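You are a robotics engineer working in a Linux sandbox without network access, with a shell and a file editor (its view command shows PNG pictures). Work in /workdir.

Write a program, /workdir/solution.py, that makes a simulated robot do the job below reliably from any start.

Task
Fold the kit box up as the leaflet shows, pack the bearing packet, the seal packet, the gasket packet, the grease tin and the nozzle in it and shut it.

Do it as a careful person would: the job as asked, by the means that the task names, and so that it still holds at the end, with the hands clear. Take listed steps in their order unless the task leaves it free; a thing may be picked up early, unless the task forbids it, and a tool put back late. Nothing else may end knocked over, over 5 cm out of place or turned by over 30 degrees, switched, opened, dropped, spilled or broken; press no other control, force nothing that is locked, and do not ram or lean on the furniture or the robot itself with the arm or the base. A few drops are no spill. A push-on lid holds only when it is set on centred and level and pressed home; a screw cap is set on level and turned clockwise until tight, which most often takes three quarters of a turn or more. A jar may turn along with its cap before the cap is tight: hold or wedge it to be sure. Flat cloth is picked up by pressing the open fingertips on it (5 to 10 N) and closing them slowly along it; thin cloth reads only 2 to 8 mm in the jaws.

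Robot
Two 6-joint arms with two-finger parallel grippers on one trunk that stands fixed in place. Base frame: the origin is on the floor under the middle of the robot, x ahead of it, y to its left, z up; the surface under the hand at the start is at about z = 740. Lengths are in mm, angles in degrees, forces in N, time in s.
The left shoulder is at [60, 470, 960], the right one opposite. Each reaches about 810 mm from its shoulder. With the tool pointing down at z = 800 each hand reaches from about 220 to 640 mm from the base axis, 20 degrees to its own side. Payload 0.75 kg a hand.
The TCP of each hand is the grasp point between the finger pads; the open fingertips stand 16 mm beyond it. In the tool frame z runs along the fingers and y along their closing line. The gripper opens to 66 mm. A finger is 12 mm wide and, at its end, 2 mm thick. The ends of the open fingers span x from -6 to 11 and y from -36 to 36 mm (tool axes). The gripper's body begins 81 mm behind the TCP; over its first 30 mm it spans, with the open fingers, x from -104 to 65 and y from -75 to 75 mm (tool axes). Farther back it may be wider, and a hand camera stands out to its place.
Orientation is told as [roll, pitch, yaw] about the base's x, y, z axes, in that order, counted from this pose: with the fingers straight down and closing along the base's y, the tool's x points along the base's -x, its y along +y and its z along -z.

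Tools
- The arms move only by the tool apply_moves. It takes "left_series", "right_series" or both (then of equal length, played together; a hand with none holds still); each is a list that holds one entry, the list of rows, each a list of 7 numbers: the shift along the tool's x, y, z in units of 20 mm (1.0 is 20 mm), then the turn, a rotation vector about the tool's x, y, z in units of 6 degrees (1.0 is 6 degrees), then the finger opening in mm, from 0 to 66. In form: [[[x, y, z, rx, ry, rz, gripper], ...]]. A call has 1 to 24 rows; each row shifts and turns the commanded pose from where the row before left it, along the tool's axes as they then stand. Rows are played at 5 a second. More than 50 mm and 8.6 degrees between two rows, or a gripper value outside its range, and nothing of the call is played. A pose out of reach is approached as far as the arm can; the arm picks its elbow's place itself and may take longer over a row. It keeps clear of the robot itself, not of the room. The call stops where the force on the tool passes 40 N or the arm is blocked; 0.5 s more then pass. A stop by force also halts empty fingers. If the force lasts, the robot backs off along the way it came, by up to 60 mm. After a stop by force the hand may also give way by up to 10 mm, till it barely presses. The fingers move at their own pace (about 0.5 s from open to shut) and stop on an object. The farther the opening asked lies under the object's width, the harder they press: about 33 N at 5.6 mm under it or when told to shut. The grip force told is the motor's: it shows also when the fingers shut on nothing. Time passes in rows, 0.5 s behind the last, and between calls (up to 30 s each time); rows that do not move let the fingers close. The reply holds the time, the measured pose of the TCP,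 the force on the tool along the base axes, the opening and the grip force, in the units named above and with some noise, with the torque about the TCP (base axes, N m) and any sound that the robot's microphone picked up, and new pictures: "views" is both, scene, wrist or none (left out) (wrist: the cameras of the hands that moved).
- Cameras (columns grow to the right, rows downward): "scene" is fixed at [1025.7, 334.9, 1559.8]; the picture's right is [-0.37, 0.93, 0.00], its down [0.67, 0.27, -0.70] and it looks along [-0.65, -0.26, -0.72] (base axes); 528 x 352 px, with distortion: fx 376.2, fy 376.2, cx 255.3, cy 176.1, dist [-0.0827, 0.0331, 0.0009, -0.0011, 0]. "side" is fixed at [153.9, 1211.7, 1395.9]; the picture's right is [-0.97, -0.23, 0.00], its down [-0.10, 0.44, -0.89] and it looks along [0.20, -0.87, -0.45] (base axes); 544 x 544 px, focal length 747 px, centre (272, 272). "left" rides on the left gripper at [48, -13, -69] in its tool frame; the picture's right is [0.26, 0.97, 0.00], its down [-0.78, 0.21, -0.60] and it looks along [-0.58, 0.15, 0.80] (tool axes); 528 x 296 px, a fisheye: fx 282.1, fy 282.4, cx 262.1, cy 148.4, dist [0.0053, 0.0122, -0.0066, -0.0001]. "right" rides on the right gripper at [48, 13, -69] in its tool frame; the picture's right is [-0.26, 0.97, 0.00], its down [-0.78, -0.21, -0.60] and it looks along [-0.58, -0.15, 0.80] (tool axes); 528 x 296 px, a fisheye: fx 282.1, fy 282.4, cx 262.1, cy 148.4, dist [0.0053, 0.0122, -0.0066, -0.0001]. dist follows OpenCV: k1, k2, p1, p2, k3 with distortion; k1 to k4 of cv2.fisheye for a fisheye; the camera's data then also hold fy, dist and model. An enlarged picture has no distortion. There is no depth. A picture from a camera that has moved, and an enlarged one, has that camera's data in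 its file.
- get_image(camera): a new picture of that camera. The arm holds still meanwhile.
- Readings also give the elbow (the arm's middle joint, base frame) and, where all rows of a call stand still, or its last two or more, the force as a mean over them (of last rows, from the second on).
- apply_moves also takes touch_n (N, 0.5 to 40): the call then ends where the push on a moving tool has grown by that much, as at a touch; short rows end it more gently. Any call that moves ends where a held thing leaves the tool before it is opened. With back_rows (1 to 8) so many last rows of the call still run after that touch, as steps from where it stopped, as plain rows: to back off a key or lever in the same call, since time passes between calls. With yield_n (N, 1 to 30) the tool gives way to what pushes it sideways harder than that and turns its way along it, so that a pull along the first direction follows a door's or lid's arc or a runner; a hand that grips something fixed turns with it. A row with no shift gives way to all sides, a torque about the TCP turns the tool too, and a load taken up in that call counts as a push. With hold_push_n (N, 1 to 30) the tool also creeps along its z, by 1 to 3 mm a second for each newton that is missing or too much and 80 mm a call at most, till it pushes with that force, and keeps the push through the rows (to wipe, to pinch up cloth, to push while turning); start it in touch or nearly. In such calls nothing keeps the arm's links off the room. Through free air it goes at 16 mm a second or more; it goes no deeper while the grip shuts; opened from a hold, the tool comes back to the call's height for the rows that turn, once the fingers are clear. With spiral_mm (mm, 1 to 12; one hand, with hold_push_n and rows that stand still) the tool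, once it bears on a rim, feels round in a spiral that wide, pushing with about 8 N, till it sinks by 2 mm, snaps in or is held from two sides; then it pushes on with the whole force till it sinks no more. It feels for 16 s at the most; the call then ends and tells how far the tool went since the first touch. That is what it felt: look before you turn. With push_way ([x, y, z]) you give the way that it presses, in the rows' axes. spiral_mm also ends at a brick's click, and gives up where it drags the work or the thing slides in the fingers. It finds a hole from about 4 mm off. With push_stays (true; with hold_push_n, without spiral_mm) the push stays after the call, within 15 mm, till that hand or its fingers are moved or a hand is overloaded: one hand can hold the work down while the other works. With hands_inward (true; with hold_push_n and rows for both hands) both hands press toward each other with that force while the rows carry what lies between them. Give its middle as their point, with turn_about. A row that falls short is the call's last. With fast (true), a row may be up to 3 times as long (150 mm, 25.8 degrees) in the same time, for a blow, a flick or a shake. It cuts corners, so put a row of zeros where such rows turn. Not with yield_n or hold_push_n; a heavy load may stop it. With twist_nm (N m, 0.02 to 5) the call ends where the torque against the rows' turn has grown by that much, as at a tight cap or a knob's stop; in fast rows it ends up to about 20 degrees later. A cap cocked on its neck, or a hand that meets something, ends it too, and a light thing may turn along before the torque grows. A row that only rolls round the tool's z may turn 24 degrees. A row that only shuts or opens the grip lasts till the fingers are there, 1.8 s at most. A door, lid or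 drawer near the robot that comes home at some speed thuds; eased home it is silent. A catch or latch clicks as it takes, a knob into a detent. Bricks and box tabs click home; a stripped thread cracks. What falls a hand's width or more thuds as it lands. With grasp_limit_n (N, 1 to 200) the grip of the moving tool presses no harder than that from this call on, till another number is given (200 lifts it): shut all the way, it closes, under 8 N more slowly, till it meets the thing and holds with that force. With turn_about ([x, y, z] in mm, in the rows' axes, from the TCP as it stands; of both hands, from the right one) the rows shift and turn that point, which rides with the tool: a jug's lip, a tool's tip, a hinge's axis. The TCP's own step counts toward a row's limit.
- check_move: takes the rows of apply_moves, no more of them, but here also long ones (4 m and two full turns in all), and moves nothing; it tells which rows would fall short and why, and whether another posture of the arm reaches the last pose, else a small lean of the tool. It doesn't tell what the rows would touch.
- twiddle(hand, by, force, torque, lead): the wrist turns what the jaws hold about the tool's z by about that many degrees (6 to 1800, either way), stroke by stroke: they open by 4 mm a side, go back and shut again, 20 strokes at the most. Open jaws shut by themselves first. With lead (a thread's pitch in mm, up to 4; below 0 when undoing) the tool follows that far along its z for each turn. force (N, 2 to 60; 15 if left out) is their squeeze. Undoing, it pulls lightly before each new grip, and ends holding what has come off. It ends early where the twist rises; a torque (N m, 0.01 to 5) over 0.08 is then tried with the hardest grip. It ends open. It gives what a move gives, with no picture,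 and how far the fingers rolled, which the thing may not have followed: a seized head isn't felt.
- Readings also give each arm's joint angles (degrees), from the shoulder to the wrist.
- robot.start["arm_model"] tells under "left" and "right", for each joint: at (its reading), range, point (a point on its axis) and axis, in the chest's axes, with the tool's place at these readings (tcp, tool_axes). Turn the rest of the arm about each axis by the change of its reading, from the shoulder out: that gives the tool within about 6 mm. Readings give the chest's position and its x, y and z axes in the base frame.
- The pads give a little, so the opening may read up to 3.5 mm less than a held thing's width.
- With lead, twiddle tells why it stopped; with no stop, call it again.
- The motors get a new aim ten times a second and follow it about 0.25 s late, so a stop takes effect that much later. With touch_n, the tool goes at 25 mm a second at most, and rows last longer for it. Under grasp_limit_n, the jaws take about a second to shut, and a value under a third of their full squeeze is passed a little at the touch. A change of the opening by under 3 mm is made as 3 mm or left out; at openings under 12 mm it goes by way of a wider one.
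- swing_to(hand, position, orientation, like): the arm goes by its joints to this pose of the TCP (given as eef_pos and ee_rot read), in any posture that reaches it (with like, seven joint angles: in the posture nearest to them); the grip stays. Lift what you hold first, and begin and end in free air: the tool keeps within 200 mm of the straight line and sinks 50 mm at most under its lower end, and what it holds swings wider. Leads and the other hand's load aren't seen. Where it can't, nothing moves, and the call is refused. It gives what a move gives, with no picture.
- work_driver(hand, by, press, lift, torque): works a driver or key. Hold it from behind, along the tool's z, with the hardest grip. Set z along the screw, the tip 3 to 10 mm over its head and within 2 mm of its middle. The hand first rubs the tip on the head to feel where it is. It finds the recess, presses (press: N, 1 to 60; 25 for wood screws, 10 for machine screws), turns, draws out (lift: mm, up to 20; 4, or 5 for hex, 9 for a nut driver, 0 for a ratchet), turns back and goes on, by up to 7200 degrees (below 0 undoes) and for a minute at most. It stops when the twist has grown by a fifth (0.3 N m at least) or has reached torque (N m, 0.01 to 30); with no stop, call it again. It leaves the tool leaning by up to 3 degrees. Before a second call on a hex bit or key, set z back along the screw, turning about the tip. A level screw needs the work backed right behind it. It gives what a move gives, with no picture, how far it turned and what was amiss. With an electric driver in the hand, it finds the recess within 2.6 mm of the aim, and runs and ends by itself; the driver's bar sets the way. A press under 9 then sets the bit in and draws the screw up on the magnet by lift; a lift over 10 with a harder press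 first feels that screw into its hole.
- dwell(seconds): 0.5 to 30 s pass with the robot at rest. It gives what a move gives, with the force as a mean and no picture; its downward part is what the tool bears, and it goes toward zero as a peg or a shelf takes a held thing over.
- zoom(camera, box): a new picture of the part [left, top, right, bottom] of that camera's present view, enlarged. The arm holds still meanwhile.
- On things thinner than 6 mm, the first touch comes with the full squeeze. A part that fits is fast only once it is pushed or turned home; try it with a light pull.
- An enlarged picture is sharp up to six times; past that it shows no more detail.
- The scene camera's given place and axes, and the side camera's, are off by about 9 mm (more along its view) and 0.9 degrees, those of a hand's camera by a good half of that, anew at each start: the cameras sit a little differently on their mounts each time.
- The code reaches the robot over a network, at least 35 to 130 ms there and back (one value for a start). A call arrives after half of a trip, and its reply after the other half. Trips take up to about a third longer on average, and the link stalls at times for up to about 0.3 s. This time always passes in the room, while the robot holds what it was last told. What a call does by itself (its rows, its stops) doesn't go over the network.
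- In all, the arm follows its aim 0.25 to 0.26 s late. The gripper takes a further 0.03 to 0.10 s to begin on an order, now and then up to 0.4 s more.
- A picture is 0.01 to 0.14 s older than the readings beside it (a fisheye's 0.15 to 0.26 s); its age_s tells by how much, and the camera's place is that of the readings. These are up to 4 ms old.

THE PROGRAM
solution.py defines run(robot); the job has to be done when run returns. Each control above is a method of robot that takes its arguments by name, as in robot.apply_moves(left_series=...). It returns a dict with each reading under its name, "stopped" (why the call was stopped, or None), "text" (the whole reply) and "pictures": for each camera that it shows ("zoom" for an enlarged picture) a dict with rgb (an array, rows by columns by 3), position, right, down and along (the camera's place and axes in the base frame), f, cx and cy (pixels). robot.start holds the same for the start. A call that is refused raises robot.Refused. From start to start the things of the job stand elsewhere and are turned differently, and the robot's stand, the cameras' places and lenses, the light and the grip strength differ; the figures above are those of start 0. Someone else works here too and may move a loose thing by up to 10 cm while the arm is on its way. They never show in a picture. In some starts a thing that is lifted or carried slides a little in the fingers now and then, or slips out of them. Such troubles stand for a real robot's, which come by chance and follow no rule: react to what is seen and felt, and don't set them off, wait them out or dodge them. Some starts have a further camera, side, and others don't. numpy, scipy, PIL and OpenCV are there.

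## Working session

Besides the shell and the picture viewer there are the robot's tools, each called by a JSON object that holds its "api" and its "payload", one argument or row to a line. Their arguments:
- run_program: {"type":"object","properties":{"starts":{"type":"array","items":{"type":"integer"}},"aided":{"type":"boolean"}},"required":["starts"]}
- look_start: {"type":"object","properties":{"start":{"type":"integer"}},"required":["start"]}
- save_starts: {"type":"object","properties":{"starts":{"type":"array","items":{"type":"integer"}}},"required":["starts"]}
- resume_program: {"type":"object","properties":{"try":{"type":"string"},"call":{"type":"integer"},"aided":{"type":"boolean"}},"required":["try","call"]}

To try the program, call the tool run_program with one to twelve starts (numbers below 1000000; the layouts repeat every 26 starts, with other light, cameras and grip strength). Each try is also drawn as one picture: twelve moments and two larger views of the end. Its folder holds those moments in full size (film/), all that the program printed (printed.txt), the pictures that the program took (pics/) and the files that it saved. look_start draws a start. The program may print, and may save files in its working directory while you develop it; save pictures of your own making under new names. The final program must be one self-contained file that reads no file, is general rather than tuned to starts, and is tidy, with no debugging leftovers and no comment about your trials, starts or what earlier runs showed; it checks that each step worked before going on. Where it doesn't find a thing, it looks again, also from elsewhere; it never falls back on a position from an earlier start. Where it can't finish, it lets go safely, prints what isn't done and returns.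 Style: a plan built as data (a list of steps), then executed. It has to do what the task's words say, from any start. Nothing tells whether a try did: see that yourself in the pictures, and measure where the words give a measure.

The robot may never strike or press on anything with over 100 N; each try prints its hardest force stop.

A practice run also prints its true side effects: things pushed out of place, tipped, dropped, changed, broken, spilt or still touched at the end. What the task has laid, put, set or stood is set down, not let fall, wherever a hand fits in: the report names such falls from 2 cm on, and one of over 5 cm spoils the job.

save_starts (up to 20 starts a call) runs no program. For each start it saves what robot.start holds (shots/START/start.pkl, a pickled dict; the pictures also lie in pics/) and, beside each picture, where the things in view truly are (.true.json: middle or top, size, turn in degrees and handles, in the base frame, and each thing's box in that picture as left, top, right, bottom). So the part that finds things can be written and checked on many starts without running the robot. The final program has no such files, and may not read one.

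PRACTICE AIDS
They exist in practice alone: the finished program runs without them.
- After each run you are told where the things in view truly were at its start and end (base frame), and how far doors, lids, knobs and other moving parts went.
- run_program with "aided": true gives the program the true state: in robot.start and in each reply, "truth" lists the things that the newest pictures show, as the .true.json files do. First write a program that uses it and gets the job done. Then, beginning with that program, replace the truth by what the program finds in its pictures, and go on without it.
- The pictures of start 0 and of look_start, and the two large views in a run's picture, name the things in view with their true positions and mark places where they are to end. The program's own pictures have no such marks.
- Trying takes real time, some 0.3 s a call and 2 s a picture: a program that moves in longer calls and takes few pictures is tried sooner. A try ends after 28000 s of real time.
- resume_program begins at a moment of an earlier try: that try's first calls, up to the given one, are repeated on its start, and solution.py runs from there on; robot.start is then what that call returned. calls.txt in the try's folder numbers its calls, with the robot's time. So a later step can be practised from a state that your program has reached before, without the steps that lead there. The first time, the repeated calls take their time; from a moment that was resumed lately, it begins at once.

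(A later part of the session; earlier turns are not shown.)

```bash
cd /workdir; sed -n 295,415p dev/fold.py
```

```text
    rig.move(arm, [pose(88, angle, eye) for angle in angles[1:]], spin=8.4, rest=1)
    rig.move(arm, [pose(80, angle, eye) for angle in np.linspace(peak, rest_angle(peak), 9)[1:]], spin=8.4)
    unpinch(rig, arm, 30, 55)


def press_ear(job, arm, name):
    """Sweep an ear on round with one finger and press it toward its side, the other finger outside that."""
    rig, box = job.rig, job.box
    side, (x, y), (_, out), _ = PANELS[name]
    axes = tool_axes(box.way(0, -0.2 * out, -1), box.way(0, out))

    def stages(angles):
        c, s = cos_sin(angles)
        openings = np.maximum(34 * s + 9, 12.5)
        middles = np.sign(x) * (88 + 30 * cos_sin(box.angles[side])[0] + 5 * s - openings / 2)
        return [placed(box.at(*spot, 29), axes, TIP) for spot in zip(middles, y + out * (34 * c + 4))], list(openings)

    poses, openings = stages(np.linspace(box.angles[name] - 22, 174, 13))
    rig.travel(arm, poses[0].shifted(50 * EZ), openings[0])
    rig.move(arm, poses[0], pace=12)
    rig.move(arm, poses[1:], openings[1:], rest=3, grasp_limit_n=14)
    poses, openings = stages(np.linspace(159, 84, 6))
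    rig.move(arm, poses + [poses[-1].shifted(55 * EZ)], openings + openings[-1:])


def fold_ears(job, end, enough):
    """Fold the two ears of one end in, while the other hand holds the box down."""
    arm, holder, spot = (job.fore, job.aft, -170) if end == "front" else (job.aft, job.fore, 150)
    box = job.box
    for turns in range(5):
        low = [name for name in (f"near {end} ear", f"far {end} ear") if box.angles[name] < enough - 3 * max(turns - 2, 0)]
        if not low:
            return
        centre_box(job, arm)
        job.make_way(holder)
        hold_down(job.rig, {holder: prop_pose(holder, box.at(0, spot, CARD))}, 22)
        job.expect({name: 77 if box.angles[name] < 55 else 87 for name in low})
        for name in low:
            (turn_ear if box.angles[name] < 55 else press_ear)(job, arm, name)
        lift_off(job.rig, holder)
        job.look(arm, 50 if end == "front" else -70)
    raise Failed(f"the {end} ears don't stay in")


# ---------------------------------------------------------------- the front wall

FRONT = ("front wall", "wall top", "inner wall")
LOCKED = {"front wall": 89.5, "wall top": 87, "inner wall": 92}
TRAY = {**{f"{word} {name}": 89.5 for word in SIDES.values() for name in ("side", "front ear")}, "near back ear": 87, "far back ear": 87}


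def crease_wall_top(job):
    """Press the inner wall flat back onto the front wall, which makes the crease between that and the wall's top give."""
    rig, box, arm = job.rig, job.box, job.fore

    def pose(top, inner):
        point = box.frames({"wall top": top, "inner wall": inner})["inner wall"](vec(0, 170.3, 0))
        return stand_pose(box, box.base().inverse()(point), -1, 16)

    centre_box(job)
    job.make_way(job.aft)
    hold_down(rig, {job.aft: prop_pose(job.aft, box.at(0, -110, CARD))}, 16)
    way = [pose(0, inner) for inner in np.linspace(box.angles["inner wall"] - 22, 152, 12)]
    job.expect({"wall top": 9, "inner wall": 85})
    rig.travel(arm, way[0].shifted(box.way(0, 15, 50)), 0)
    rig.move(arm, way[0], pace=12)
    rig.move(arm, way[1:], push=box.way(0, -1, -1))
    rig.move(arm, pose(28, 154), pace=3, push=-22 * EZ, rest=3)
    trace(job, "flat")  # dev
    rig.move(arm, [arm.target()] + way[::-2] + [way[0].shifted(box.way(0, 15, 50))])
    lift_off(rig, job.aft)
    job.look(arm)


def raise_front_wall(job):
    """Pull the front wall up by the standing inner wall: first with the base held down beside the crease, then from farther off."""
    rig, box, arm = job.rig, job.box, job.fore

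    def pose(wall, slope):
        frame = box.frames({"front wall": wall, "inner wall": slope - box.angles["wall top"] - wall})["inner wall"]
        return placed(frame(vec(0, 157, CARD / 2)), tool_axes(frame.R @ vec(wall / 200, -1, 0), box.way(-1, 0)), TIP)

    if box.angles["front wall"] < 25:
        centre_box(job)
        start = box.angles["front wall"], min(sum(box.angles[name] for name in FRONT), 80 if box.angles["front wall"] < 8 else 112)
        grasp = pose(*start)
        rig.travel(arm, grasp.shifted(-50 * grasp.R[:, 2]), 50)
        rig.move(arm, grasp, pace=12)
        job.expect({"front wall": 38, "inner wall": 65})
        if start[0] < 8:
            hold_down(rig, {job.aft: prop_pose(job.aft, box.at(0, 15, CARD), 20)}, 28)
            rig.move(arm, grasp, 0, rest=2, grasp_limit_n=30)
            way, start = np.linspace(start, (45, 90), 12), (22, 90)
            pulls = [np.interp(wall, (0, 8, 20, 40), (0, 7, 7, 2)) * EZ for wall, _ in way]
            rig.move(arm, [pose(*stage) for stage in way], push=pulls, rest=1)
            rig.move(arm, pose(*start))
            lift_off(rig, job.aft)
        hold_down(rig, {job.aft: prop_pose(job.aft, box.at(0, -130, CARD))}, 22)
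        rig.move(arm, arm.target(), 0, rest=2, grasp_limit_n=20)
        rig.move(arm, [pose(*stage).shifted(-2 * EZ) for stage in np.linspace(start, (90, 124), 14)[1:]], push=box.way(0, -2), rest=1)
        trace(job, "raised")  # dev
        rig.move(arm, [pose(*stage) for stage in np.linspace((90, 124), (46, 108), 6)[1:]])
        unpinch(rig, arm, 44, 40)
        lift_off(rig, job.aft)
        job.look(arm)
    if box.angles["front wall"] < 25:
        raise Failed("the front wall doesn't stay up")


def roll_wall_over(job, x):
    """Stand the front wall up with one fingertip and fold the inner wall down over the ears with the other, then squeeze the two together.

    The ears stick up until the inner wall has pressed them down, and for that the front wall has to lean back a little."""
    rig, box, arm = job.rig, job.box, job.fore
    wall, top, inner = (box.angles[name] for name in FRONT)

    def stage(wall, top, inner, up, lean=None, opening=66):
        frames = box.frames(dict(zip(FRONT, (wall, top, inner))))
        outer = frames["front wall"](vec(x, 81.5 + up, 0))
        across = frames["inner wall"](vec(x, 165, 0)) - outer if lean is None else opening * box.way(0, *cos_sin(180 - lean))
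        return placed(outer + across / 2, tool_axes(np.cross(box.way(box.flip, 0), across), box.way(-1, 0)), TIP), np.linalg.norm(across)
```

```bash
cd /workdir; cat dev/core.py
```

```text
import re

import cv2
import numpy as np
from scipy import ndimage
from scipy.optimize import least_squares
from scipy.spatial.transform import Rotation

# ---------------------------------------------------------------- geometry

EX, EY, EZ = np.eye(3)
DOWN = np.diag([-1.0, 1.0, -1.0])
MIRROR = np.diag([1.0, -1.0, 1.0])
BENCH_Z = 740.0


class Failed(Exception):
    """A step that could not be done."""


class Stopped(Failed):
    """A move that the robot broke off."""


def vec(*values):
    return np.array(values, float)


def unit(v):
    v = np.asarray(v, float)
    return v / np.linalg.norm(v)


def turn_by(rotvec):
    """Rotation matrix of a rotation vector in degrees."""
    return cv2.Rodrigues(np.radians(np.asarray(rotvec, float)))[0]


def turn(axis, degrees):
    return turn_by(np.asarray(axis, float) * degrees)


def turn_of(matrix):
    """Rotation vector in degrees of a rotation matrix."""
    return np.degrees(Rotation.from_matrix(matrix).as_rotvec())


def wrap(degrees):
    return (degrees + 180.0) % 360.0 - 180.0


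def cos_sin(degrees):
    return np.cos(np.radians(degrees)), np.sin(np.radians(degrees))


def tool_axes(along, eye):
    """Tool orientation with the fingers along one direction and the camera's side toward another."""
    z = unit(along)
    x = unit(eye - z * np.dot(eye, z))
    return np.column_stack([x, np.cross(z, x), z])


def leaning(toward, degrees):
    """The fingers' direction: down, but pointing by some degrees toward a level direction."""
    c, s = cos_sin(degrees)
    return s * unit(toward) - c * EZ


class Pose:
    """A rigid frame: origin p and axes R (columns)."""

    def __init__(self, p, R):
        self.p, self.R = np.asarray(p, float), R

    def __mul__(self, other):
        return Pose(self.p + self.R @ other.p, self.R @ other.R)

    def __call__(self, points):
        return np.asarray(points, float) @ self.R.T + self.p

    def inverse(self):
        return Pose(-self.R.T @ self.p, self.R.T)

    def shifted(self, shift):
        return Pose(self.p + shift, self.R)

    def nudged(self, six):
        """Shifted, and turned about its own origin, along the outer axes."""
        return Pose(self.p + six[:3], turn_by(six[3:]) @ self.R)

    def minus(self, other):
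        return np.r_[self.p - other.p, turn_of(self.R @ other.R.T)]

    def about(self, point, axis, degrees):
        R = turn(axis, degrees)
        return Pose(point + R @ (self.p - point), R @ self.R)


def on_bench(x, y, yaw):
    return Pose([x, y, BENCH_Z], turn(EZ, yaw))


def placed(point, R, spot):
    """The tool pose of orientation R that has the tool's own point 'spot' at 'point'."""
    return Pose(np.asarray(point, float) - R @ spot, R)


# ---------------------------------------------------------------- the arms

SHOULDER = vec(60, -470, 960)
FLANGE = turn(EY, -90) @ DOWN
JOINT_LOW = vec(-170, -95, 22, -170, -100, -170)
JOINT_HIGH = vec(170, 70, 174, 170, 121, 170)
JOINT_FRICTION = vec(0.26, 0.75, 0.54, 0.27, 0.16, 0.42)
JOINT_STIFFNESS = vec(0.75, 4.6, 3.96, 1.36, 0.65, 0.18)
JOINT_PACE = vec(4, 4, 5, 7, 6, 7)
TIP = vec(3.3, 0, 16)
NO_PUSH = np.zeros(3)


def forward(hand, q):
    waist = turn(EZ, q[0])
    forearm = waist @ turn(EY, q[1] + q[2] - 90)
    wrist = SHOULDER + waist @ turn(EY, q[1]) @ vec(60, 0, 300) + 300 * forearm[:, 0]
    R = forearm @ turn(EX, q[3]) @ turn(EY, q[4]) @ turn(EX, q[5]) @ FLANGE
    p = wrist + 200 * R[:, 2]
    return Pose(p, R) if hand == "right" else Pose(MIRROR @ p, MIRROR @ R @ MIRROR)


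def inverse(hand, pose, near=None):
    """Joint angles for a tool pose, the wrist as near to 'near' as can be; None out of reach."""
    p, R = (pose.p, pose.R) if hand == "right" else (MIRROR @ pose.p, MIRROR @ pose.R @ MIRROR)
    wrist = p - 200 * R[:, 2] - SHOULDER
    upper, span = np.hypot(60, 300), np.linalg.norm(wrist)
    if not 60 < span < upper + 299:
        return None
    lift = np.degrees(np.arcsin(wrist[2] / span) + np.arccos((upper**2 + span**2 - 9e4) / (2 * upper * span)))
    bend = np.degrees(np.arccos((upper**2 + 9e4 - span**2) / (600 * upper)))
    q = [np.degrees(np.arctan2(wrist[1], wrist[0])), 78.69 - lift, 191.31 - bend]
    M = (turn(EZ, q[0]) @ turn(EY, q[1] + q[2] - 90)).T @ R @ FLANGE.T
    roll, pitch, spin = np.degrees([np.arctan2(M[1, 0], -M[2, 0]), np.arccos(np.clip(M[0, 0], -1, 1)),
                                    np.arctan2(M[0, 1], M[0, 2])])
    ways = [np.r_[q, roll, pitch, spin], np.r_[q, wrap(roll + 180), -pitch, wrap(spin + 180)]]
    return min(ways, key=lambda way: abs(way[3] - (0 if near is None else near[3])))


def sag(q):
    """How far the joints hang behind their command under the arm's weight."""
    upper = 0.306 * np.sin(np.radians(q[1] + 11.3))
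    fore = 0.3 * np.cos(np.radians(q[1] + q[2] - 90))
    hand = 0.2 * forward("right", np.r_[0, q[1:]]).R[0, 2]
    return vec(0, 0.13 + 3.83 * upper + 0.59 * fore + 0.56 * hand, -0.26 + 2.93 * fore + 1.2 * hand, 0, 0, 0)


def give(hand, q, force):
    """How far the joints give way while the fingertips push with a force."""
    here = forward(hand, q)(TIP)
    levers = np.array([forward(hand, q + 0.01 * e)(TIP) - here for e in np.eye(6)]) / np.radians(0.01) / 1000
    return levers @ force / JOINT_STIFFNESS


def clearance(pose, opening, points):
    """How far the hand stays from some points, and its body from the bench."""
    x, y, z = pose.inverse()(points).T
    up = TIP[2] - z
    fingers = np.max([-up, -1.6 - 0.36 * up - x, x - 8.2 - 0.2 * up, np.abs(y) - opening / 2 - 2 - 0.445 * up, up - 100], 0)
    body = np.max([z + 75, -230 - z, -104 - x, x - 68, np.abs(y) - 75], 0)
    corners = pose([(-104, 75, -81), (-104, -75, -81), (68, 75, -75), (68, -75, -75)])
    return min(fingers.min(), body.min(), corners[:, 2].min() - BENCH_Z)


class Arm:
    """One arm: what it reads, what it has been told, and the errors that calibration has found in it."""

    def __init__(self, name):
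        self.name = name
        self.sign = 1 if name == "left" else -1
        self.shoulder = SHOULDER * (1, -self.sign, 1)
        self.errors = np.zeros(18)
        self.side = np.zeros(6)
        self.trim = np.zeros(6)
        self.grip = self.width = 66.0
        self.push = NO_PUSH
        self.lost = True
        self.reading = self.goal = self.command = self.squeeze = self.fingers = None

    def read(self, reply):
        q = np.delete(np.array(reply[self.name + "_joint angles"], float), 2)
        told = Pose(reply[self.name + "_eef_pos"],
                    Rotation.from_euler("xyz", reply[self.name + "_ee_rot"], degrees=True).as_matrix() @ DOWN)
        here = forward(self.name, q)
        weight = vec(10, 10, 10, 20, 20, 20)
        slopes = np.column_stack([forward(self.name, q + 0.01 * e).minus(here) * 100 * weight for e in np.eye(6)])
        self.reading = q + np.linalg.solve(slopes.T @ slopes + 400 * np.eye(6), slopes.T @ (told.minus(here) * weight))
        self.width = reply[self.name + "_width"]
        self.squeeze = reply[self.name + "_gripper_force"]
        self.force = np.array(reply[self.name + "_wrist_force"], float)  # dev

    def joints(self):
        return self.reading + self.errors[:6] - self.errors[12:] * self.side

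    def pose(self):
        """Where the tool truly is."""
        return forward(self.name, self.joints())

    def target(self):
        """Where the tool was last sent."""
        return forward(self.name, self.goal)

    def eased(self):
        """Where the tool was last sent, but level with that wherever the work has held it."""
        return Pose(np.r_[self.pose().p[:2], self.target().p[2]], self.target().R)

    def away(self, point):
        """The level direction from the shoulder to a point."""
        return unit(np.r_[point[:2] - self.shoulder[:2], 0])

    def mount(self, errors=None):
        """The hand camera in the tool frame."""
        s = self.sign
        along = unit(vec(-0.577, 0.153 * s, 0.802))
        right = unit(np.cross(along, EZ)) * (1 if np.cross(along, EZ)[1] > 0 else -1)
        nominal = Pose([48, -13 * s, -69], np.column_stack([right, np.cross(along, right), along]))
        return nominal.nudged((self.errors if errors is None else errors)[6:12])

    def solve(self, pose, near=None):
        q = inverse(self.name, pose, self.goal if near is None else near)
        if q is None or np.any(q - self.errors[:6] < JOINT_LOW) or np.any(q - self.errors[:6] > JOINT_HIGH):
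            return None
        return q

    def strain(self, poses):
        """How near a way comes to the end of the reach, a straight wrist or a joint's stop: 0 is far, 1 is close."""
        q, worst = np.zeros(6), 0.0
        for pose in poses:
            q = self.solve(pose, q)
            if q is None:
                return 9.0
            reach = np.linalg.norm(pose.p - 200 * pose.R[:, 2] - self.shoulder)
            worst = max(worst, (reach - 565) / 35, (q[1] - 64.5) / 4, (32 - q[4]) / 20, (abs(q[5]) - 130) / 35, (abs(q[3]) - 70) / 50)
        return worst

    def rows_to(self, q, grip, push=NO_PUSH):
        """Rows that bring the joints truly to q: the command leads by the sag, the play, the friction and the push."""
        self.side = np.clip(self.side + (q - self.goal) / 0.06, -1, 1)
        self.goal, self.grip, self.push = q, grip, push
        lead = (JOINT_FRICTION + self.errors[12:]) * self.side - sag(q) + self.trim
        if np.any(push):
            lead = lead + give(self.name, q, push)
        aim = forward(self.name, q - self.errors[:6] + lead)
        shift, spin = aim.p - self.command.p, turn_of(self.command.R.T @ aim.R)
        count = max(1, int(np.ceil(max(np.linalg.norm(shift) / 49, np.linalg.norm(spin) / 8.5))))
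        rows = []
        for i in range(count):
            axes = self.command.R @ turn_by(spin * i / count)
            rows.append([float(v) for v in np.r_[axes.T @ shift / count / 20, spin / count / 6, grip]])
        self.command = aim
        return rows


class Rig:
    """Both arms, moved in true coordinates."""

    def __init__(self, robot, obstacles):
        self.robot, self.obstacles = robot, obstacles
        self.left, self.right = self.arms = Arm("left"), Arm("right")
        self.heard, self.carrying = "", False
        self.take(robot.start)

    def take(self, reply):
        self.reply = reply
        self.heard += reply["text"]
        for arm in self.arms:
            arm.read(reply)

    def swing(self, arm, pose):
        """Go through free air to a pose; this also fixes the command, which rows can only shift."""
        q, before = arm.solve(pose, np.zeros(6)), arm.joints()
        if q is None:
            raise Failed(f"the {arm.name} hand can't reach {pose.p.round()}")
        arm.command = forward(arm.name, q - arm.errors[:6] - sag(q))
        orientation = Rotation.from_matrix(arm.command.R @ DOWN).as_euler("xyz", degrees=True)
        self.take(self.robot.swing_to(hand=arm.name, position=arm.command.p.tolist(), orientation=orientation.tolist(),
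                                      like=np.insert(q, 2, 0).tolist()))
        arm.side, arm.trim, arm.push, arm.lost = np.sign(q - before), np.zeros(6), NO_PUSH, False
        arm.goal = arm.joints()

    def play(self, tracks, rest=0, **options):
        """Play {arm: [(joint angles, opening, push), ...]}, a row each, both arms in step; False if a row fell short.

        Card that springs out of the fingers stops the robot as a lost load would; then the rest is played anew."""
        series, stages = {arm: [] for arm in tracks}, []
        for i in range(max(map(len, tracks.values())) + rest):
            steps = {arm: arm.rows_to(*track[min(i, len(track) - 1)]) for arm, track in tracks.items()}
            stages += [i] * max(map(len, steps.values()))
            for arm, rows in steps.items():
                series[arm] += rows + [[0.0] * 6 + [arm.grip]] * (len(stages) - len(series[arm]) - len(rows))
        for i in range(0, len(stages), 24):
            self.take(self.robot.apply_moves(**{arm.name + "_series": [rows[i:i + 24]] for arm, rows in series.items()},
                                             **options))
            stop = self.reply["stopped"]
            if stop or "out of reach" in self.reply["text"]:
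                pushing = {arm: [(arm.goal, arm.grip, arm.push)] for arm in self.arms if np.any(arm.push)}
                for arm in self.arms if stop else tracks:
                    arm.goal, arm.push, arm.lost = arm.joints(), NO_PUSH, True
                    arm.command = forward(arm.name, arm.reading - sag(arm.goal))
                if not stop:
                    return False
                if self.carrying or "left the tool" not in stop:
                    raise Stopped(stop)
                row = re.search(r"row (\d+)", stop)
                done = stages[min(i + (int(row.group(1)) if row else 24), len(stages)) - 1]
                return self.play({**pushing, **{arm: track[min(done, len(track) - 1):] for arm, track in tracks.items()}},
                                 max(rest, 1), **options)
        return True

    def line(self, arm, poses, grip=None, pace=20.0, spin=6.0, push=NO_PUSH):
        """The track along straight lines through poses, at so many mm and degrees a row."""
        track, here, q, pushed = [], arm.target(), arm.goal, arm.push
        grips = grip if isinstance(grip, list) else [arm.grip if grip is None else grip] * len(poses)
        for pose, opening, force in zip(poses, grips, push if isinstance(push, list) else [push] * len(poses)):
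            step = pose.minus(here)
            count = max(1, int(np.ceil(max(np.linalg.norm(step[:3]) / pace, np.linalg.norm(step[3:]) / spin,
                                           np.linalg.norm(force - pushed) / 3) - 0.01)))
            for i in range(1, count + 1):
                q = arm.solve(here.nudged(step * i / count), q)
                if q is None:
                    raise Failed(f"the {arm.name} hand can't reach {pose.p.round()}")
                track.append((q, float(opening), pushed + (force - pushed) * i / count))
            here, pushed = pose, force
        return track

    @staticmethod
    def arc(arm, start, end):
        """Joint angles from 'start' to 'end', a row each, all joints turning evenly."""
        way = [forward(arm.name, q) for q in np.linspace(start, end, 13)]
        steps = 12 * np.array([b.minus(a) for a, b in zip(way, way[1:])])
        count = np.ceil(max(np.max(np.abs(end - start) / JOINT_PACE), np.linalg.norm(steps[:, :3], axis=1).max() / 38,
                            np.linalg.norm(steps[:, 3:], axis=1).max() / 7.5, 1))
        return list(np.linspace(start, end, int(count) + 1))

    def move(self, arm, poses, grip=None, pace=20.0, spin=6.0, push=NO_PUSH, **options):
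        return self.play({arm: self.line(arm, poses if isinstance(poses, list) else [poses], grip, pace, spin, push)}, **options)

    def travel(self, arm, pose, grip=None, rest=0):
        """Go to a pose through free air, by way of higher places where something is between."""
        if arm.lost:
            try:
                self.swing(arm, arm.pose().shifted(15 * EZ))
            except (Failed, self.robot.Refused):
                pass
        grip, points, start = arm.grip if grip is None else float(grip), self.obstacles(), arm.target()
        end, best = arm.solve(pose, np.zeros(6)), (-np.inf, None)
        if end is None:
            raise Failed(f"the {arm.name} hand can't reach {pose.p.round()}")
        for level in min(start.p[2], pose.p[2]) + vec(0, 30, 60, 95, 130, 170):
            a, b = (arm.solve(each.shifted((level - each.p[2]) * EZ), q) if level > each.p[2] else q
                    for each, q in ((start, arm.goal), (pose, end)))
            if a is not None and b is not None:
                across = self.arc(arm, a, b)
                room = min(min(clearance(each, max(grip, arm.grip), points), each(TIP)[2] - BENCH_Z - 10)
                           for each in (forward(arm.name, q) for q in across))
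                if room > best[0]:
                    best = room, ((self.arc(arm, arm.goal, a)[1:] if a is not arm.goal else []) + across
                                  + (self.arc(arm, b, end) if b is not end else []))
                if room > 15:
                    break
        if best[0] < 8: log("   tight travel", arm.name, round(best[0]), start.p, pose.p)  # dev
        arm.trim = np.zeros(6)
        return self.play({arm: [(q, grip, NO_PUSH) for q in best[1]]}, rest)

    def picture(self, arm):
        """A picture of a hand's camera, and where that camera truly is."""
        picture = self.robot.get_image(camera=arm.name)["pictures"][arm.name]
        keep_shot(self, arm, picture)  # dev
        return picture, arm.pose() * arm.mount()

    def settle(self, arm, within=0.8):
        """In free air, take out what the joints still miss of their goal."""
        for _ in range(3):
            if np.linalg.norm(arm.pose().p - arm.target().p) < within:
                return
            miss = arm.goal - arm.reading - arm.errors[:6] + arm.errors[12:] * arm.side
            goal, arm.goal = arm.goal, arm.goal - miss
            arm.trim += np.where(np.abs(miss) > 0.12, miss, miss * (miss * arm.side > 0))
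            arm.goal = np.where(np.abs(miss) > 0.12, arm.goal, goal)
            self.play({arm: [(goal, arm.grip)]}, rest=1)
```

```bash
cd /workdir; cat dev/box.py dev/job.py dev/plan.py dev/devkit.py dev/build.sh
```

```text
# ---------------------------------------------------------------- the box

CARD = 3.0
SIDES = {1: "far", -1: "near"}


def both_halves(half):
    return half + [(-x, y) for x, y in half[::-1]]


def panel_table():
    """For each panel: its parent, a point of its crease, the way to its free edge and its outline, all in the flat blank."""
    table = {
        "base": (None, None, None, both_halves([(86.5, 81.5), (86.5, -81.5)])),
        "front wall": ("base", (0, 81.5), (0, 1), both_halves([(87.7, 81.5), (87.7, 128.5)])),
        "wall top": ("front wall", (0, 128.5), (0, 1), both_halves([(83, 128.5), (83, 135.3)])),
        "inner wall": ("wall top", (0, 135.3), (0, 1),
                       both_halves([(83, 135.3), (80.7, 180), (65, 180), (63, 183), (32, 183), (30, 180)])),
        "back wall": ("base", (0, -81.5), (0, -1), both_halves([(86.5, -81.5), (86.5, -129)])),
        "lid": ("back wall", (0, -129), (0, -1), both_halves([(82.3, -129), (82.3, -282.6)])),
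        "lid flap": ("lid", (0, -282.6), (0, -1), both_halves([(77, -282.6), (65.7, -321.5)]))}
    for s, word in SIDES.items():
        for name, parent, (x, y), (dx, dy), outline in [
                ("side", "base", (86.5, 0), (1, 0), [(86.5, 78.6), (133.2, 78.6), (133.2, -78.6), (86.5, -78.6)]),
                ("front ear", word + " side", (110.5, 78.6), (0, 1),
                 [(89.6, 78.6), (89.6, 137.7), (121.5, 137.7), (131.5, 118), (131.5, 78.6)]),
                ("back ear", word + " side", (110.5, -78.6), (0, -1),
                 [(89.6, -78.6), (89.6, -132.7), (121.5, -132.7), (131.5, -113), (131.5, -78.6)]),
                ("wing", "lid", (82.3, -220), (1, 0), [(82.3, -135.5), (90, -137), (100.5, -146.5), (111, -160),
                                                       (121, -178), (121, -260.6), (82.3, -275.3)])]:
            table[f"{word} {name}"] = (parent, (s * x, y), (s * dx, dy), [(s * x, y) for x, y in outline])
    return table


PANELS = panel_table()
FLAPS = list(PANELS)[1:]
FLAP_WIDTH = {"side": 46.7, "wing": 38.7, "flap": 38.9, "wall": 44.7, "top": 51.5}


class Box:
    """The box as last seen: its place on the bench and the angle of each crease.

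    In its own frame x points away from the robot and y to the front wall, whichever way round it lies."""

    def __init__(self, place, angles=None):
        self.place = np.array(place, float)
        self.angles = dict(angles or dict.fromkeys(FLAPS, 0.0))
        self.flip = 1 if abs(wrap(place[2])) < 90 else -1

    def base(self):
        return on_bench(*self.place) * Pose(np.zeros(3), np.diag([self.flip, 1.0, 1.0]))

    def frames(self, changes=None):
        """For each panel the pose that takes it from the flat blank to where it is, or would be with other angles."""
        frames, angles = {"base": self.base()}, {**self.angles, **(changes or {})}
        for name in FLAPS:
            parent, point, out, _ = PANELS[name]
            fold = Pose(np.zeros(3), np.eye(3)).about(vec(*point, CARD / 2), vec(out[1], -out[0], 0), angles[name])
            frames[name] = frames[parent] * fold
        return frames

    def at(self, x, y, z=0.0):
        return self.base()(vec(x, y, z))

    def way(self, x, y, z=0.0):
        return self.base().R @ vec(x, y, z)


# ---------------------------------------------------------------- the job's state

HOME_X = 395.0
HOVER = 75.0
CREASE_PAIRS = [("front wall", "inner wall"), ("back wall", "lid")]


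class Job:
    """The robot, and what it knows of the box and the parts.

    The fore arm is the one on the front wall's side, the aft arm the one on the lid's."""

    def __init__(self, robot):
        self.rig = Rig(robot, self.obstacles)
        self.parts = kit()
        self.surveys = []
        self.guesses, self.finished = [{}], set()
        self.box = self.home = self.fore = self.aft = None
        self.calibrated = self.retrying = False

    def adopt(self, box):
        self.box, self.home = box, vec(HOME_X, 0, 90 - 90 * box.flip)
        self.fore, self.aft = self.rig.arms[::box.flip]

    def obstacles(self, but=None):
        """Points on the parts, and on the box's edges as they were seen and as they are expected."""
        points = [np.zeros((1, 3))] + [on_bench(*part.place)(part.outside) for part in self.parts.values()
                                       if part.place is not None and part is not but]
        for guess in self.guesses + [{}] * (self.guesses != [{}]) if self.box else []:
            points.append(carried_by(stacked(Box(self.box.place, {**self.box.angles, **guess})), EDGE_PANEL, EDGE_POINT))
        return np.vstack(points)

    def make_way(self, arm):
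        """Take the other hand to its rest, unless it is holding something down."""
        other = self.fore if arm is self.aft else self.aft
        if not np.any(other.push) and np.linalg.norm(other.pose().p - rest_pose(other).p) > 30:
            self.rig.travel(other, rest_pose(other))

    def expect(self, *guesses):
        """Name the creases that are being worked, with the angles at which the next look may find them."""
        self.guesses = list(guesses)

    def look(self, arm, y=None):
        """Look at the box from two sides, and from farther off if it isn't where it was. Gives the pictures."""
        self.make_way(arm)
        y = (50 if arm is self.fore else -180) if y is None else y
        distance = 310 + max(self.obstacles()[:, 2].max() - BENCH_Z - 70, 0)
        shots, best = [], (None, 0.0)
        for views, reach, swing in ((((10, -5), (-45, -135)), 55, 9), (((-10, -70),), 130, 30)):
            poses = [look_pose(arm, self.box.at(x, y), distance + reach - 55, heading, -20) for x, heading in views]
            for pose in sorted(poses, key=lambda pose: np.linalg.norm(pose.minus(arm.target())[3:])):
                self.rig.travel(arm, pose, 66, rest=1)
                shots.append((*self.rig.picture(arm), arm.fingers))
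            sights = [Sight(*shot) for shot in shots]
            for guess in self.guesses:
                loose = [name for name in FLAPS if name not in self.finished and name != "wall top"]
                pairs = [pair for pair in CREASE_PAIRS if pair[0] in guess and pair[0] in loose]
                worked = pairs + [(name,) for name in loose if name in guess and name not in sum(pairs, ())]
                found = track_box(Box(self.box.place, {**self.box.angles, **guess}), sights, loose, worked, reach, swing)
                best = max(best, found, key=lambda entry: entry[1])
            if best[1] > 0.72:
                break
        log_look(self, arm, best, len(shots))  # dev
        if best[1] < 0.55:
            raise Failed("the box can't be made out")
        self.box.place, self.box.angles, self.guesses = best[0].place, best[0].angles, [{}]
        return shots

    def free_hands(self):
        """Let go of whatever is held, back both hands out the way their fingers point, and take them to their rests."""
        for arm in sorted(self.rig.arms, key=lambda arm: np.linalg.norm(arm.push)):
            for _ in range(3):
                try:
                    here = arm.pose()
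                    if clearance(here, arm.width, self.obstacles()) < 30 or here(TIP)[2] < BENCH_Z + 60:
                        opening = min(arm.width + 12, 66) if arm.width > 1.5 else arm.grip
                        self.rig.move(arm, here.shifted(-2 * here.R[:, 2]), opening, rest=2)
                        self.rig.move(arm, here.shifted(-55 * here.R[:, 2] + 10 * EZ), pace=12)
                    self.rig.travel(arm, rest_pose(arm))
                    break
                except (Failed, self.rig.robot.Refused):
                    continue


# ---------------------------------------------------------------- the plan

def rest(job):
    for arm in job.rig.arms:
        job.rig.travel(arm, rest_pose(arm))


PLAN = [
    ("find the blank", find_blank_first),
    ("learn the arms' errors from it", calibrate),
    ("find the parts", find_parts),
    ("clear the working place", clear_bench),
    ("slide the blank there", centre_box),
    ("fold the near side up", raise_flap, "near side", 160, 80),
    ("crease the far side", break_far_crease),
    ("fold the far side up", raise_flap, "far side", 160, 80),
    ("stand the near side upright again", raise_flap, "near side", 160, 79),
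    ("fold the front ears in", fold_ears, "front", 82),
    ("fold the back ears in", fold_ears, "back", 83),
    ("crease the inner wall", raise_flap, "inner wall", 125, 55),
    ("crease the wall top", crease_wall_top),
    ("fold the front wall up", raise_front_wall),
    ("fold the wall top and the inner wall down till the tabs click", lock_front_wall),
    ("crease the lid flap", crease_flap),
    ("crease the near wing", raise_flap, "near wing", 162, 85.5),
    ("crease the far wing", raise_flap, "far wing", 162, 85.5),
    ("fold the back wall up", raise_back_wall),
    ("pack the bearing packet", pack, "bearing packet"),
    ("pack the seal packet", pack, "seal packet"),
    ("pack the gasket packet", pack, "gasket packet"),
    ("pack the grease tin", pack, "grease tin"),
    ("pack the nozzle", pack, "nozzle"),
    ("shut the lid", shut_lid),
    ("take the hands clear", rest),
]
TRIES = 4


def attempt(job, words, step, *arguments):
    """Do one step; after a mishap let go, look at the box afresh and try again. False if it can't be done."""
    for tries in range(TRIES):
        try:
            job.retrying = tries > 0
            if job.retrying:
                job.free_hands()
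                if job.calibrated:
                    job.look(job.fore, -50)
            step(job, *arguments)
            return True
        except (Failed, job.rig.robot.Refused) as trouble:
            print(f"{words}: {trouble}")
            log("TROUBLE", job.rig.robot.n, words, "-", str(trouble)[:150], [f"{f.name}:{f.lineno}" for f in traceback.extract_tb(trouble.__traceback__)[2:-1]])  # dev
    return False


def run(robot):
    job = Job(robot)
    for number, step in enumerate(PLAN):
        if skip_step(job, number): continue  # dev
        if not attempt(job, *step):
            job.free_hands()
            print("Not done: " + "; ".join(words for words, *_ in PLAN[number:]))
            return
    print("The box is folded, packed and shut.")


# ---------------------------------------------------------------- DEV ONLY
import pickle, time, os, traceback
np.set_printoptions(precision=1, suppress=True, linewidth=220)
RESUME = None; STOP_AT = 99; TRACE = True; HOOKS = {}
def log(*a):
    with open('log.txt','a') as f: print(*a,file=f)
AB={n:''.join(w[0] for w in n.split()).upper() for n in FLAPS};AB.update({'front wall':'FW','far wing':'Fw','near wing':'Nw','lid':'LID','lid flap':'FL'})
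def own_name(n,flip):
    a,b=('far','near')[::flip];return n.replace('lid wing','wing').replace('left',a).replace('right',b)
class Spy:
    def __init__(s,robot): s.r=robot;s.start=robot.start;s.Refused=robot.Refused;s.n=0;s.truth=robot.start.get('truth');s.known={t['name']:t for t in s.truth or []};s.shots=[];s.gauge=None;s.fresh={}
    def __getattr__(s,name):
        def f(**kw):
            s.n+=1
            try: r=getattr(s.r,name)(**kw)
            except s.Refused as e: log('   REFUSED',s.n,name,str(e)[:200]);raise
            if r.get('truth'):
                s.truth=r['truth'];s.known.update({t['name']:t for t in s.truth});s.fresh.update({t['name']:s.n for t in s.truth})
            if name in('apply_moves','swing_to','dwell'):
                ex=[x for x in r['text'].split('\n') if not x.startswith(('left_','right_','chest','t:','left joints','right joints','stops so far'))]
                if any(ex) or r['stopped']: log('   !!',s.n,*[e[:120] for e in ex])
            return r
        return f
def true_frame(spy):
    t=spy.known['kit box'];return on_bench(t['centre'][0],t['centre'][1],t['yaw']+180)
def true_place(spy):
    b=spy.gauge*true_frame(spy);return vec(b.p[0],b.p[1],np.degrees(np.arctan2(b.R[1,0],b.R[0,0])))
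def true_angles(job,since):
    spy=job.rig.robot;return {own_name(n[8:],job.box.flip):t['now'] for n,t in spy.known.items() if 'now' in t and spy.fresh.get(n,0)>=since}
def keep_shot(rig,arm,picture):
    c=arm.pose()*arm.mount();rig.robot.shots.append((rig.robot.n,arm.name,{k:v for k,v in picture.items() if k!='rgb'},cv2.imencode('.png',picture['rgb'])[1],(c.p,c.R),dict(rig.robot.known)))
def log_look(job,arm,best,count):
    spy=job.rig.robot;box,share=best;worked=set(job.guesses[0])
    spy.shots.append(('look',spy.n,count,job.box.place.copy(),dict(job.box.angles),job.guesses))
    if not spy.known: return log(spy.n,'look',arm.name[0],box.place.round(),round(share,2),*[f'{AB[k]}={box.angles[k]:.0f}' for k in FLAPS if k in worked or abs(box.angles[k]-job.box.angles[k])>4])
    ta=true_angles(job,spy.n-5);e=box.place-true_place(spy);e[2]=wrap(e[2])
    log(spy.n,'look',arm.name[0],box.place.round().astype(int),'e',e.round(1),round(share,2),'WIDE'*(count>2),*[f"{AB[k]}={box.angles[k]:.0f}/{ta.get(k,np.nan):.0f}"+'!'*int(abs(box.angles[k]-ta.get(k,box.angles[k]))>6) for k in FLAPS if k in worked or abs(box.angles[k]-ta.get(k,job.box.angles[k]))>6])
def part_error(job,part,place):
    spy=job.rig.robot
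    if place is None or part.name not in spy.known: return ''
    t=spy.known[part.name];return (place[:2]-spy.gauge(t['centre'])[:2]).round().astype(int),*(['tilt',t['tilt']] if t.get('tilt',0)>5 else [])
def log_parts(job,scores):
    log(job.rig.robot.n,'parts',*[f"{p.name[:4]} {None if p.place is None else p.place[:2].round().astype(int)} {s:.2f} {' '.join(map(str,part_error(job,p,p.place)))};" for p,s in scores.items()])
def log_close(job,part,score,place):
    log(job.rig.robot.n,'see',part.name[:4],None if place is None else place.round().astype(int),round(float(score),2),*part_error(job,part,place))
def trace(job,tag,*cams):
    spy=job.rig.robot
    if not spy.known or not TRACE: return
    for c in ('scene',)+cams: spy.get_image(camera=c)
    ta=true_angles(job,spy.n-len(cams));inv=Box(true_place(spy)).base().inverse()
    log(spy.n,' ~',tag,true_place(spy).round().astype(int),*[f'{AB[k]}={v:.0f}' for k,v in sorted(ta.items()) if abs(v)>2],'|',*[f"{a.name[0]} {inv(a.pose()(TIP)).round().astype(int)} e{(inv.R@(a.pose()(TIP)-a.target()(TIP))).round().astype(int)} w{a.width} g{a.squeeze}" for a in (job.fore,job.aft) if a.pose().p[2]<950])
def plain(v): return ('Pose',v.p,v.R) if isinstance(v,Pose) else v
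def unplain(v): return Pose(*v[1:]) if isinstance(v,tuple) and len(v)==3 and isinstance(v[0],str) else v
def checkpoint(job,number):
    rig=job.rig;rig.take(rig.robot.dwell(seconds=0.5));spy=rig.robot
    st=dict(arms={a.name:{k:plain(v) for k,v in a.__dict__.items()} for a in rig.arms},n=spy.n,gauge=plain(spy.gauge),known=spy.known,place=job.box.place,angles=job.box.angles,guesses=job.guesses,finished=job.finished,
        parts={n:(p.place,p.floor) for n,p in job.parts.items()},surveys=[(dict(v.lens,rgb=v.rgb),plain(v.pose)) for v in job.surveys[-10:]])
    pickle.dump(st,open(f'ck{number}.pkl','wb'))
def restore(job,path):
    st=pickle.load(open(path,'rb'));rig=job.rig;spy=rig.robot
    for a in rig.arms: a.__dict__.update({k:unplain(v) for k,v in st['arms'][a.name].items()})
    spy.n,spy.gauge,spy.known=st['n'],unplain(st['gauge']),st['known'] if spy.known else {}
    job.adopt(Box(st['place'],st['angles']));job.guesses=st['guesses'];job.finished=st.get('finished',set());job.calibrated=True
    for n,(pl,pk) in st['parts'].items(): job.parts[n].place,job.parts[n].floor=pl,CARD*bool(pk)
    job.surveys=[Survey(p,unplain(c),rig.left.fingers) for p,c in st['surveys']]
T0=time.time()
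def skip_step(job,number):
    spy=job.rig.robot
    if RESUME and number<=RESUME[1]:
        if number==RESUME[1]: restore(job,f'/workdir/runs/{RESUME[0]}/ck{number}.pkl');log('RESUMED',*RESUME);HOOKS.get(number,lambda job:0)(job)
        return number<RESUME[1]
    if number>STOP_AT: return True
    if number==2 and spy.known: spy.gauge=on_bench(*job.box.place)*true_frame(spy).inverse()
    if number>=2: checkpoint(job,number)
    if number==STOP_AT: log('STOP',number,'call',spy.n);return True
    log(f'== {number} @{spy.n} {time.time()-T0:.0f}s',PLAN[number][0]);HOOKS.get(number,lambda job:0)(job)
real_run=run
def run(robot):
    spy=Spy(robot)
    try: real_run(spy)
    except Exception: log(traceback.format_exc());print('EXCEPTION')
    log(f'END @{spy.n} {time.time()-T0:.0f}s cpu {time.process_time():.0f}')
    pickle.dump(spy.shots,open('shots.pkl','wb'))
#!/bin/bash
# usage: build.sh ["python lines appended"]
cd /workdir; cat dev/core.py dev/box.py dev/vision.py dev/track.py dev/parts.py dev/job.py dev/calib.py dev/fold.py dev/pack.py dev/plan.py dev/devkit.py > solution.py; echo "$1" >> solution.py; python3 -m py_compile solution.py
```

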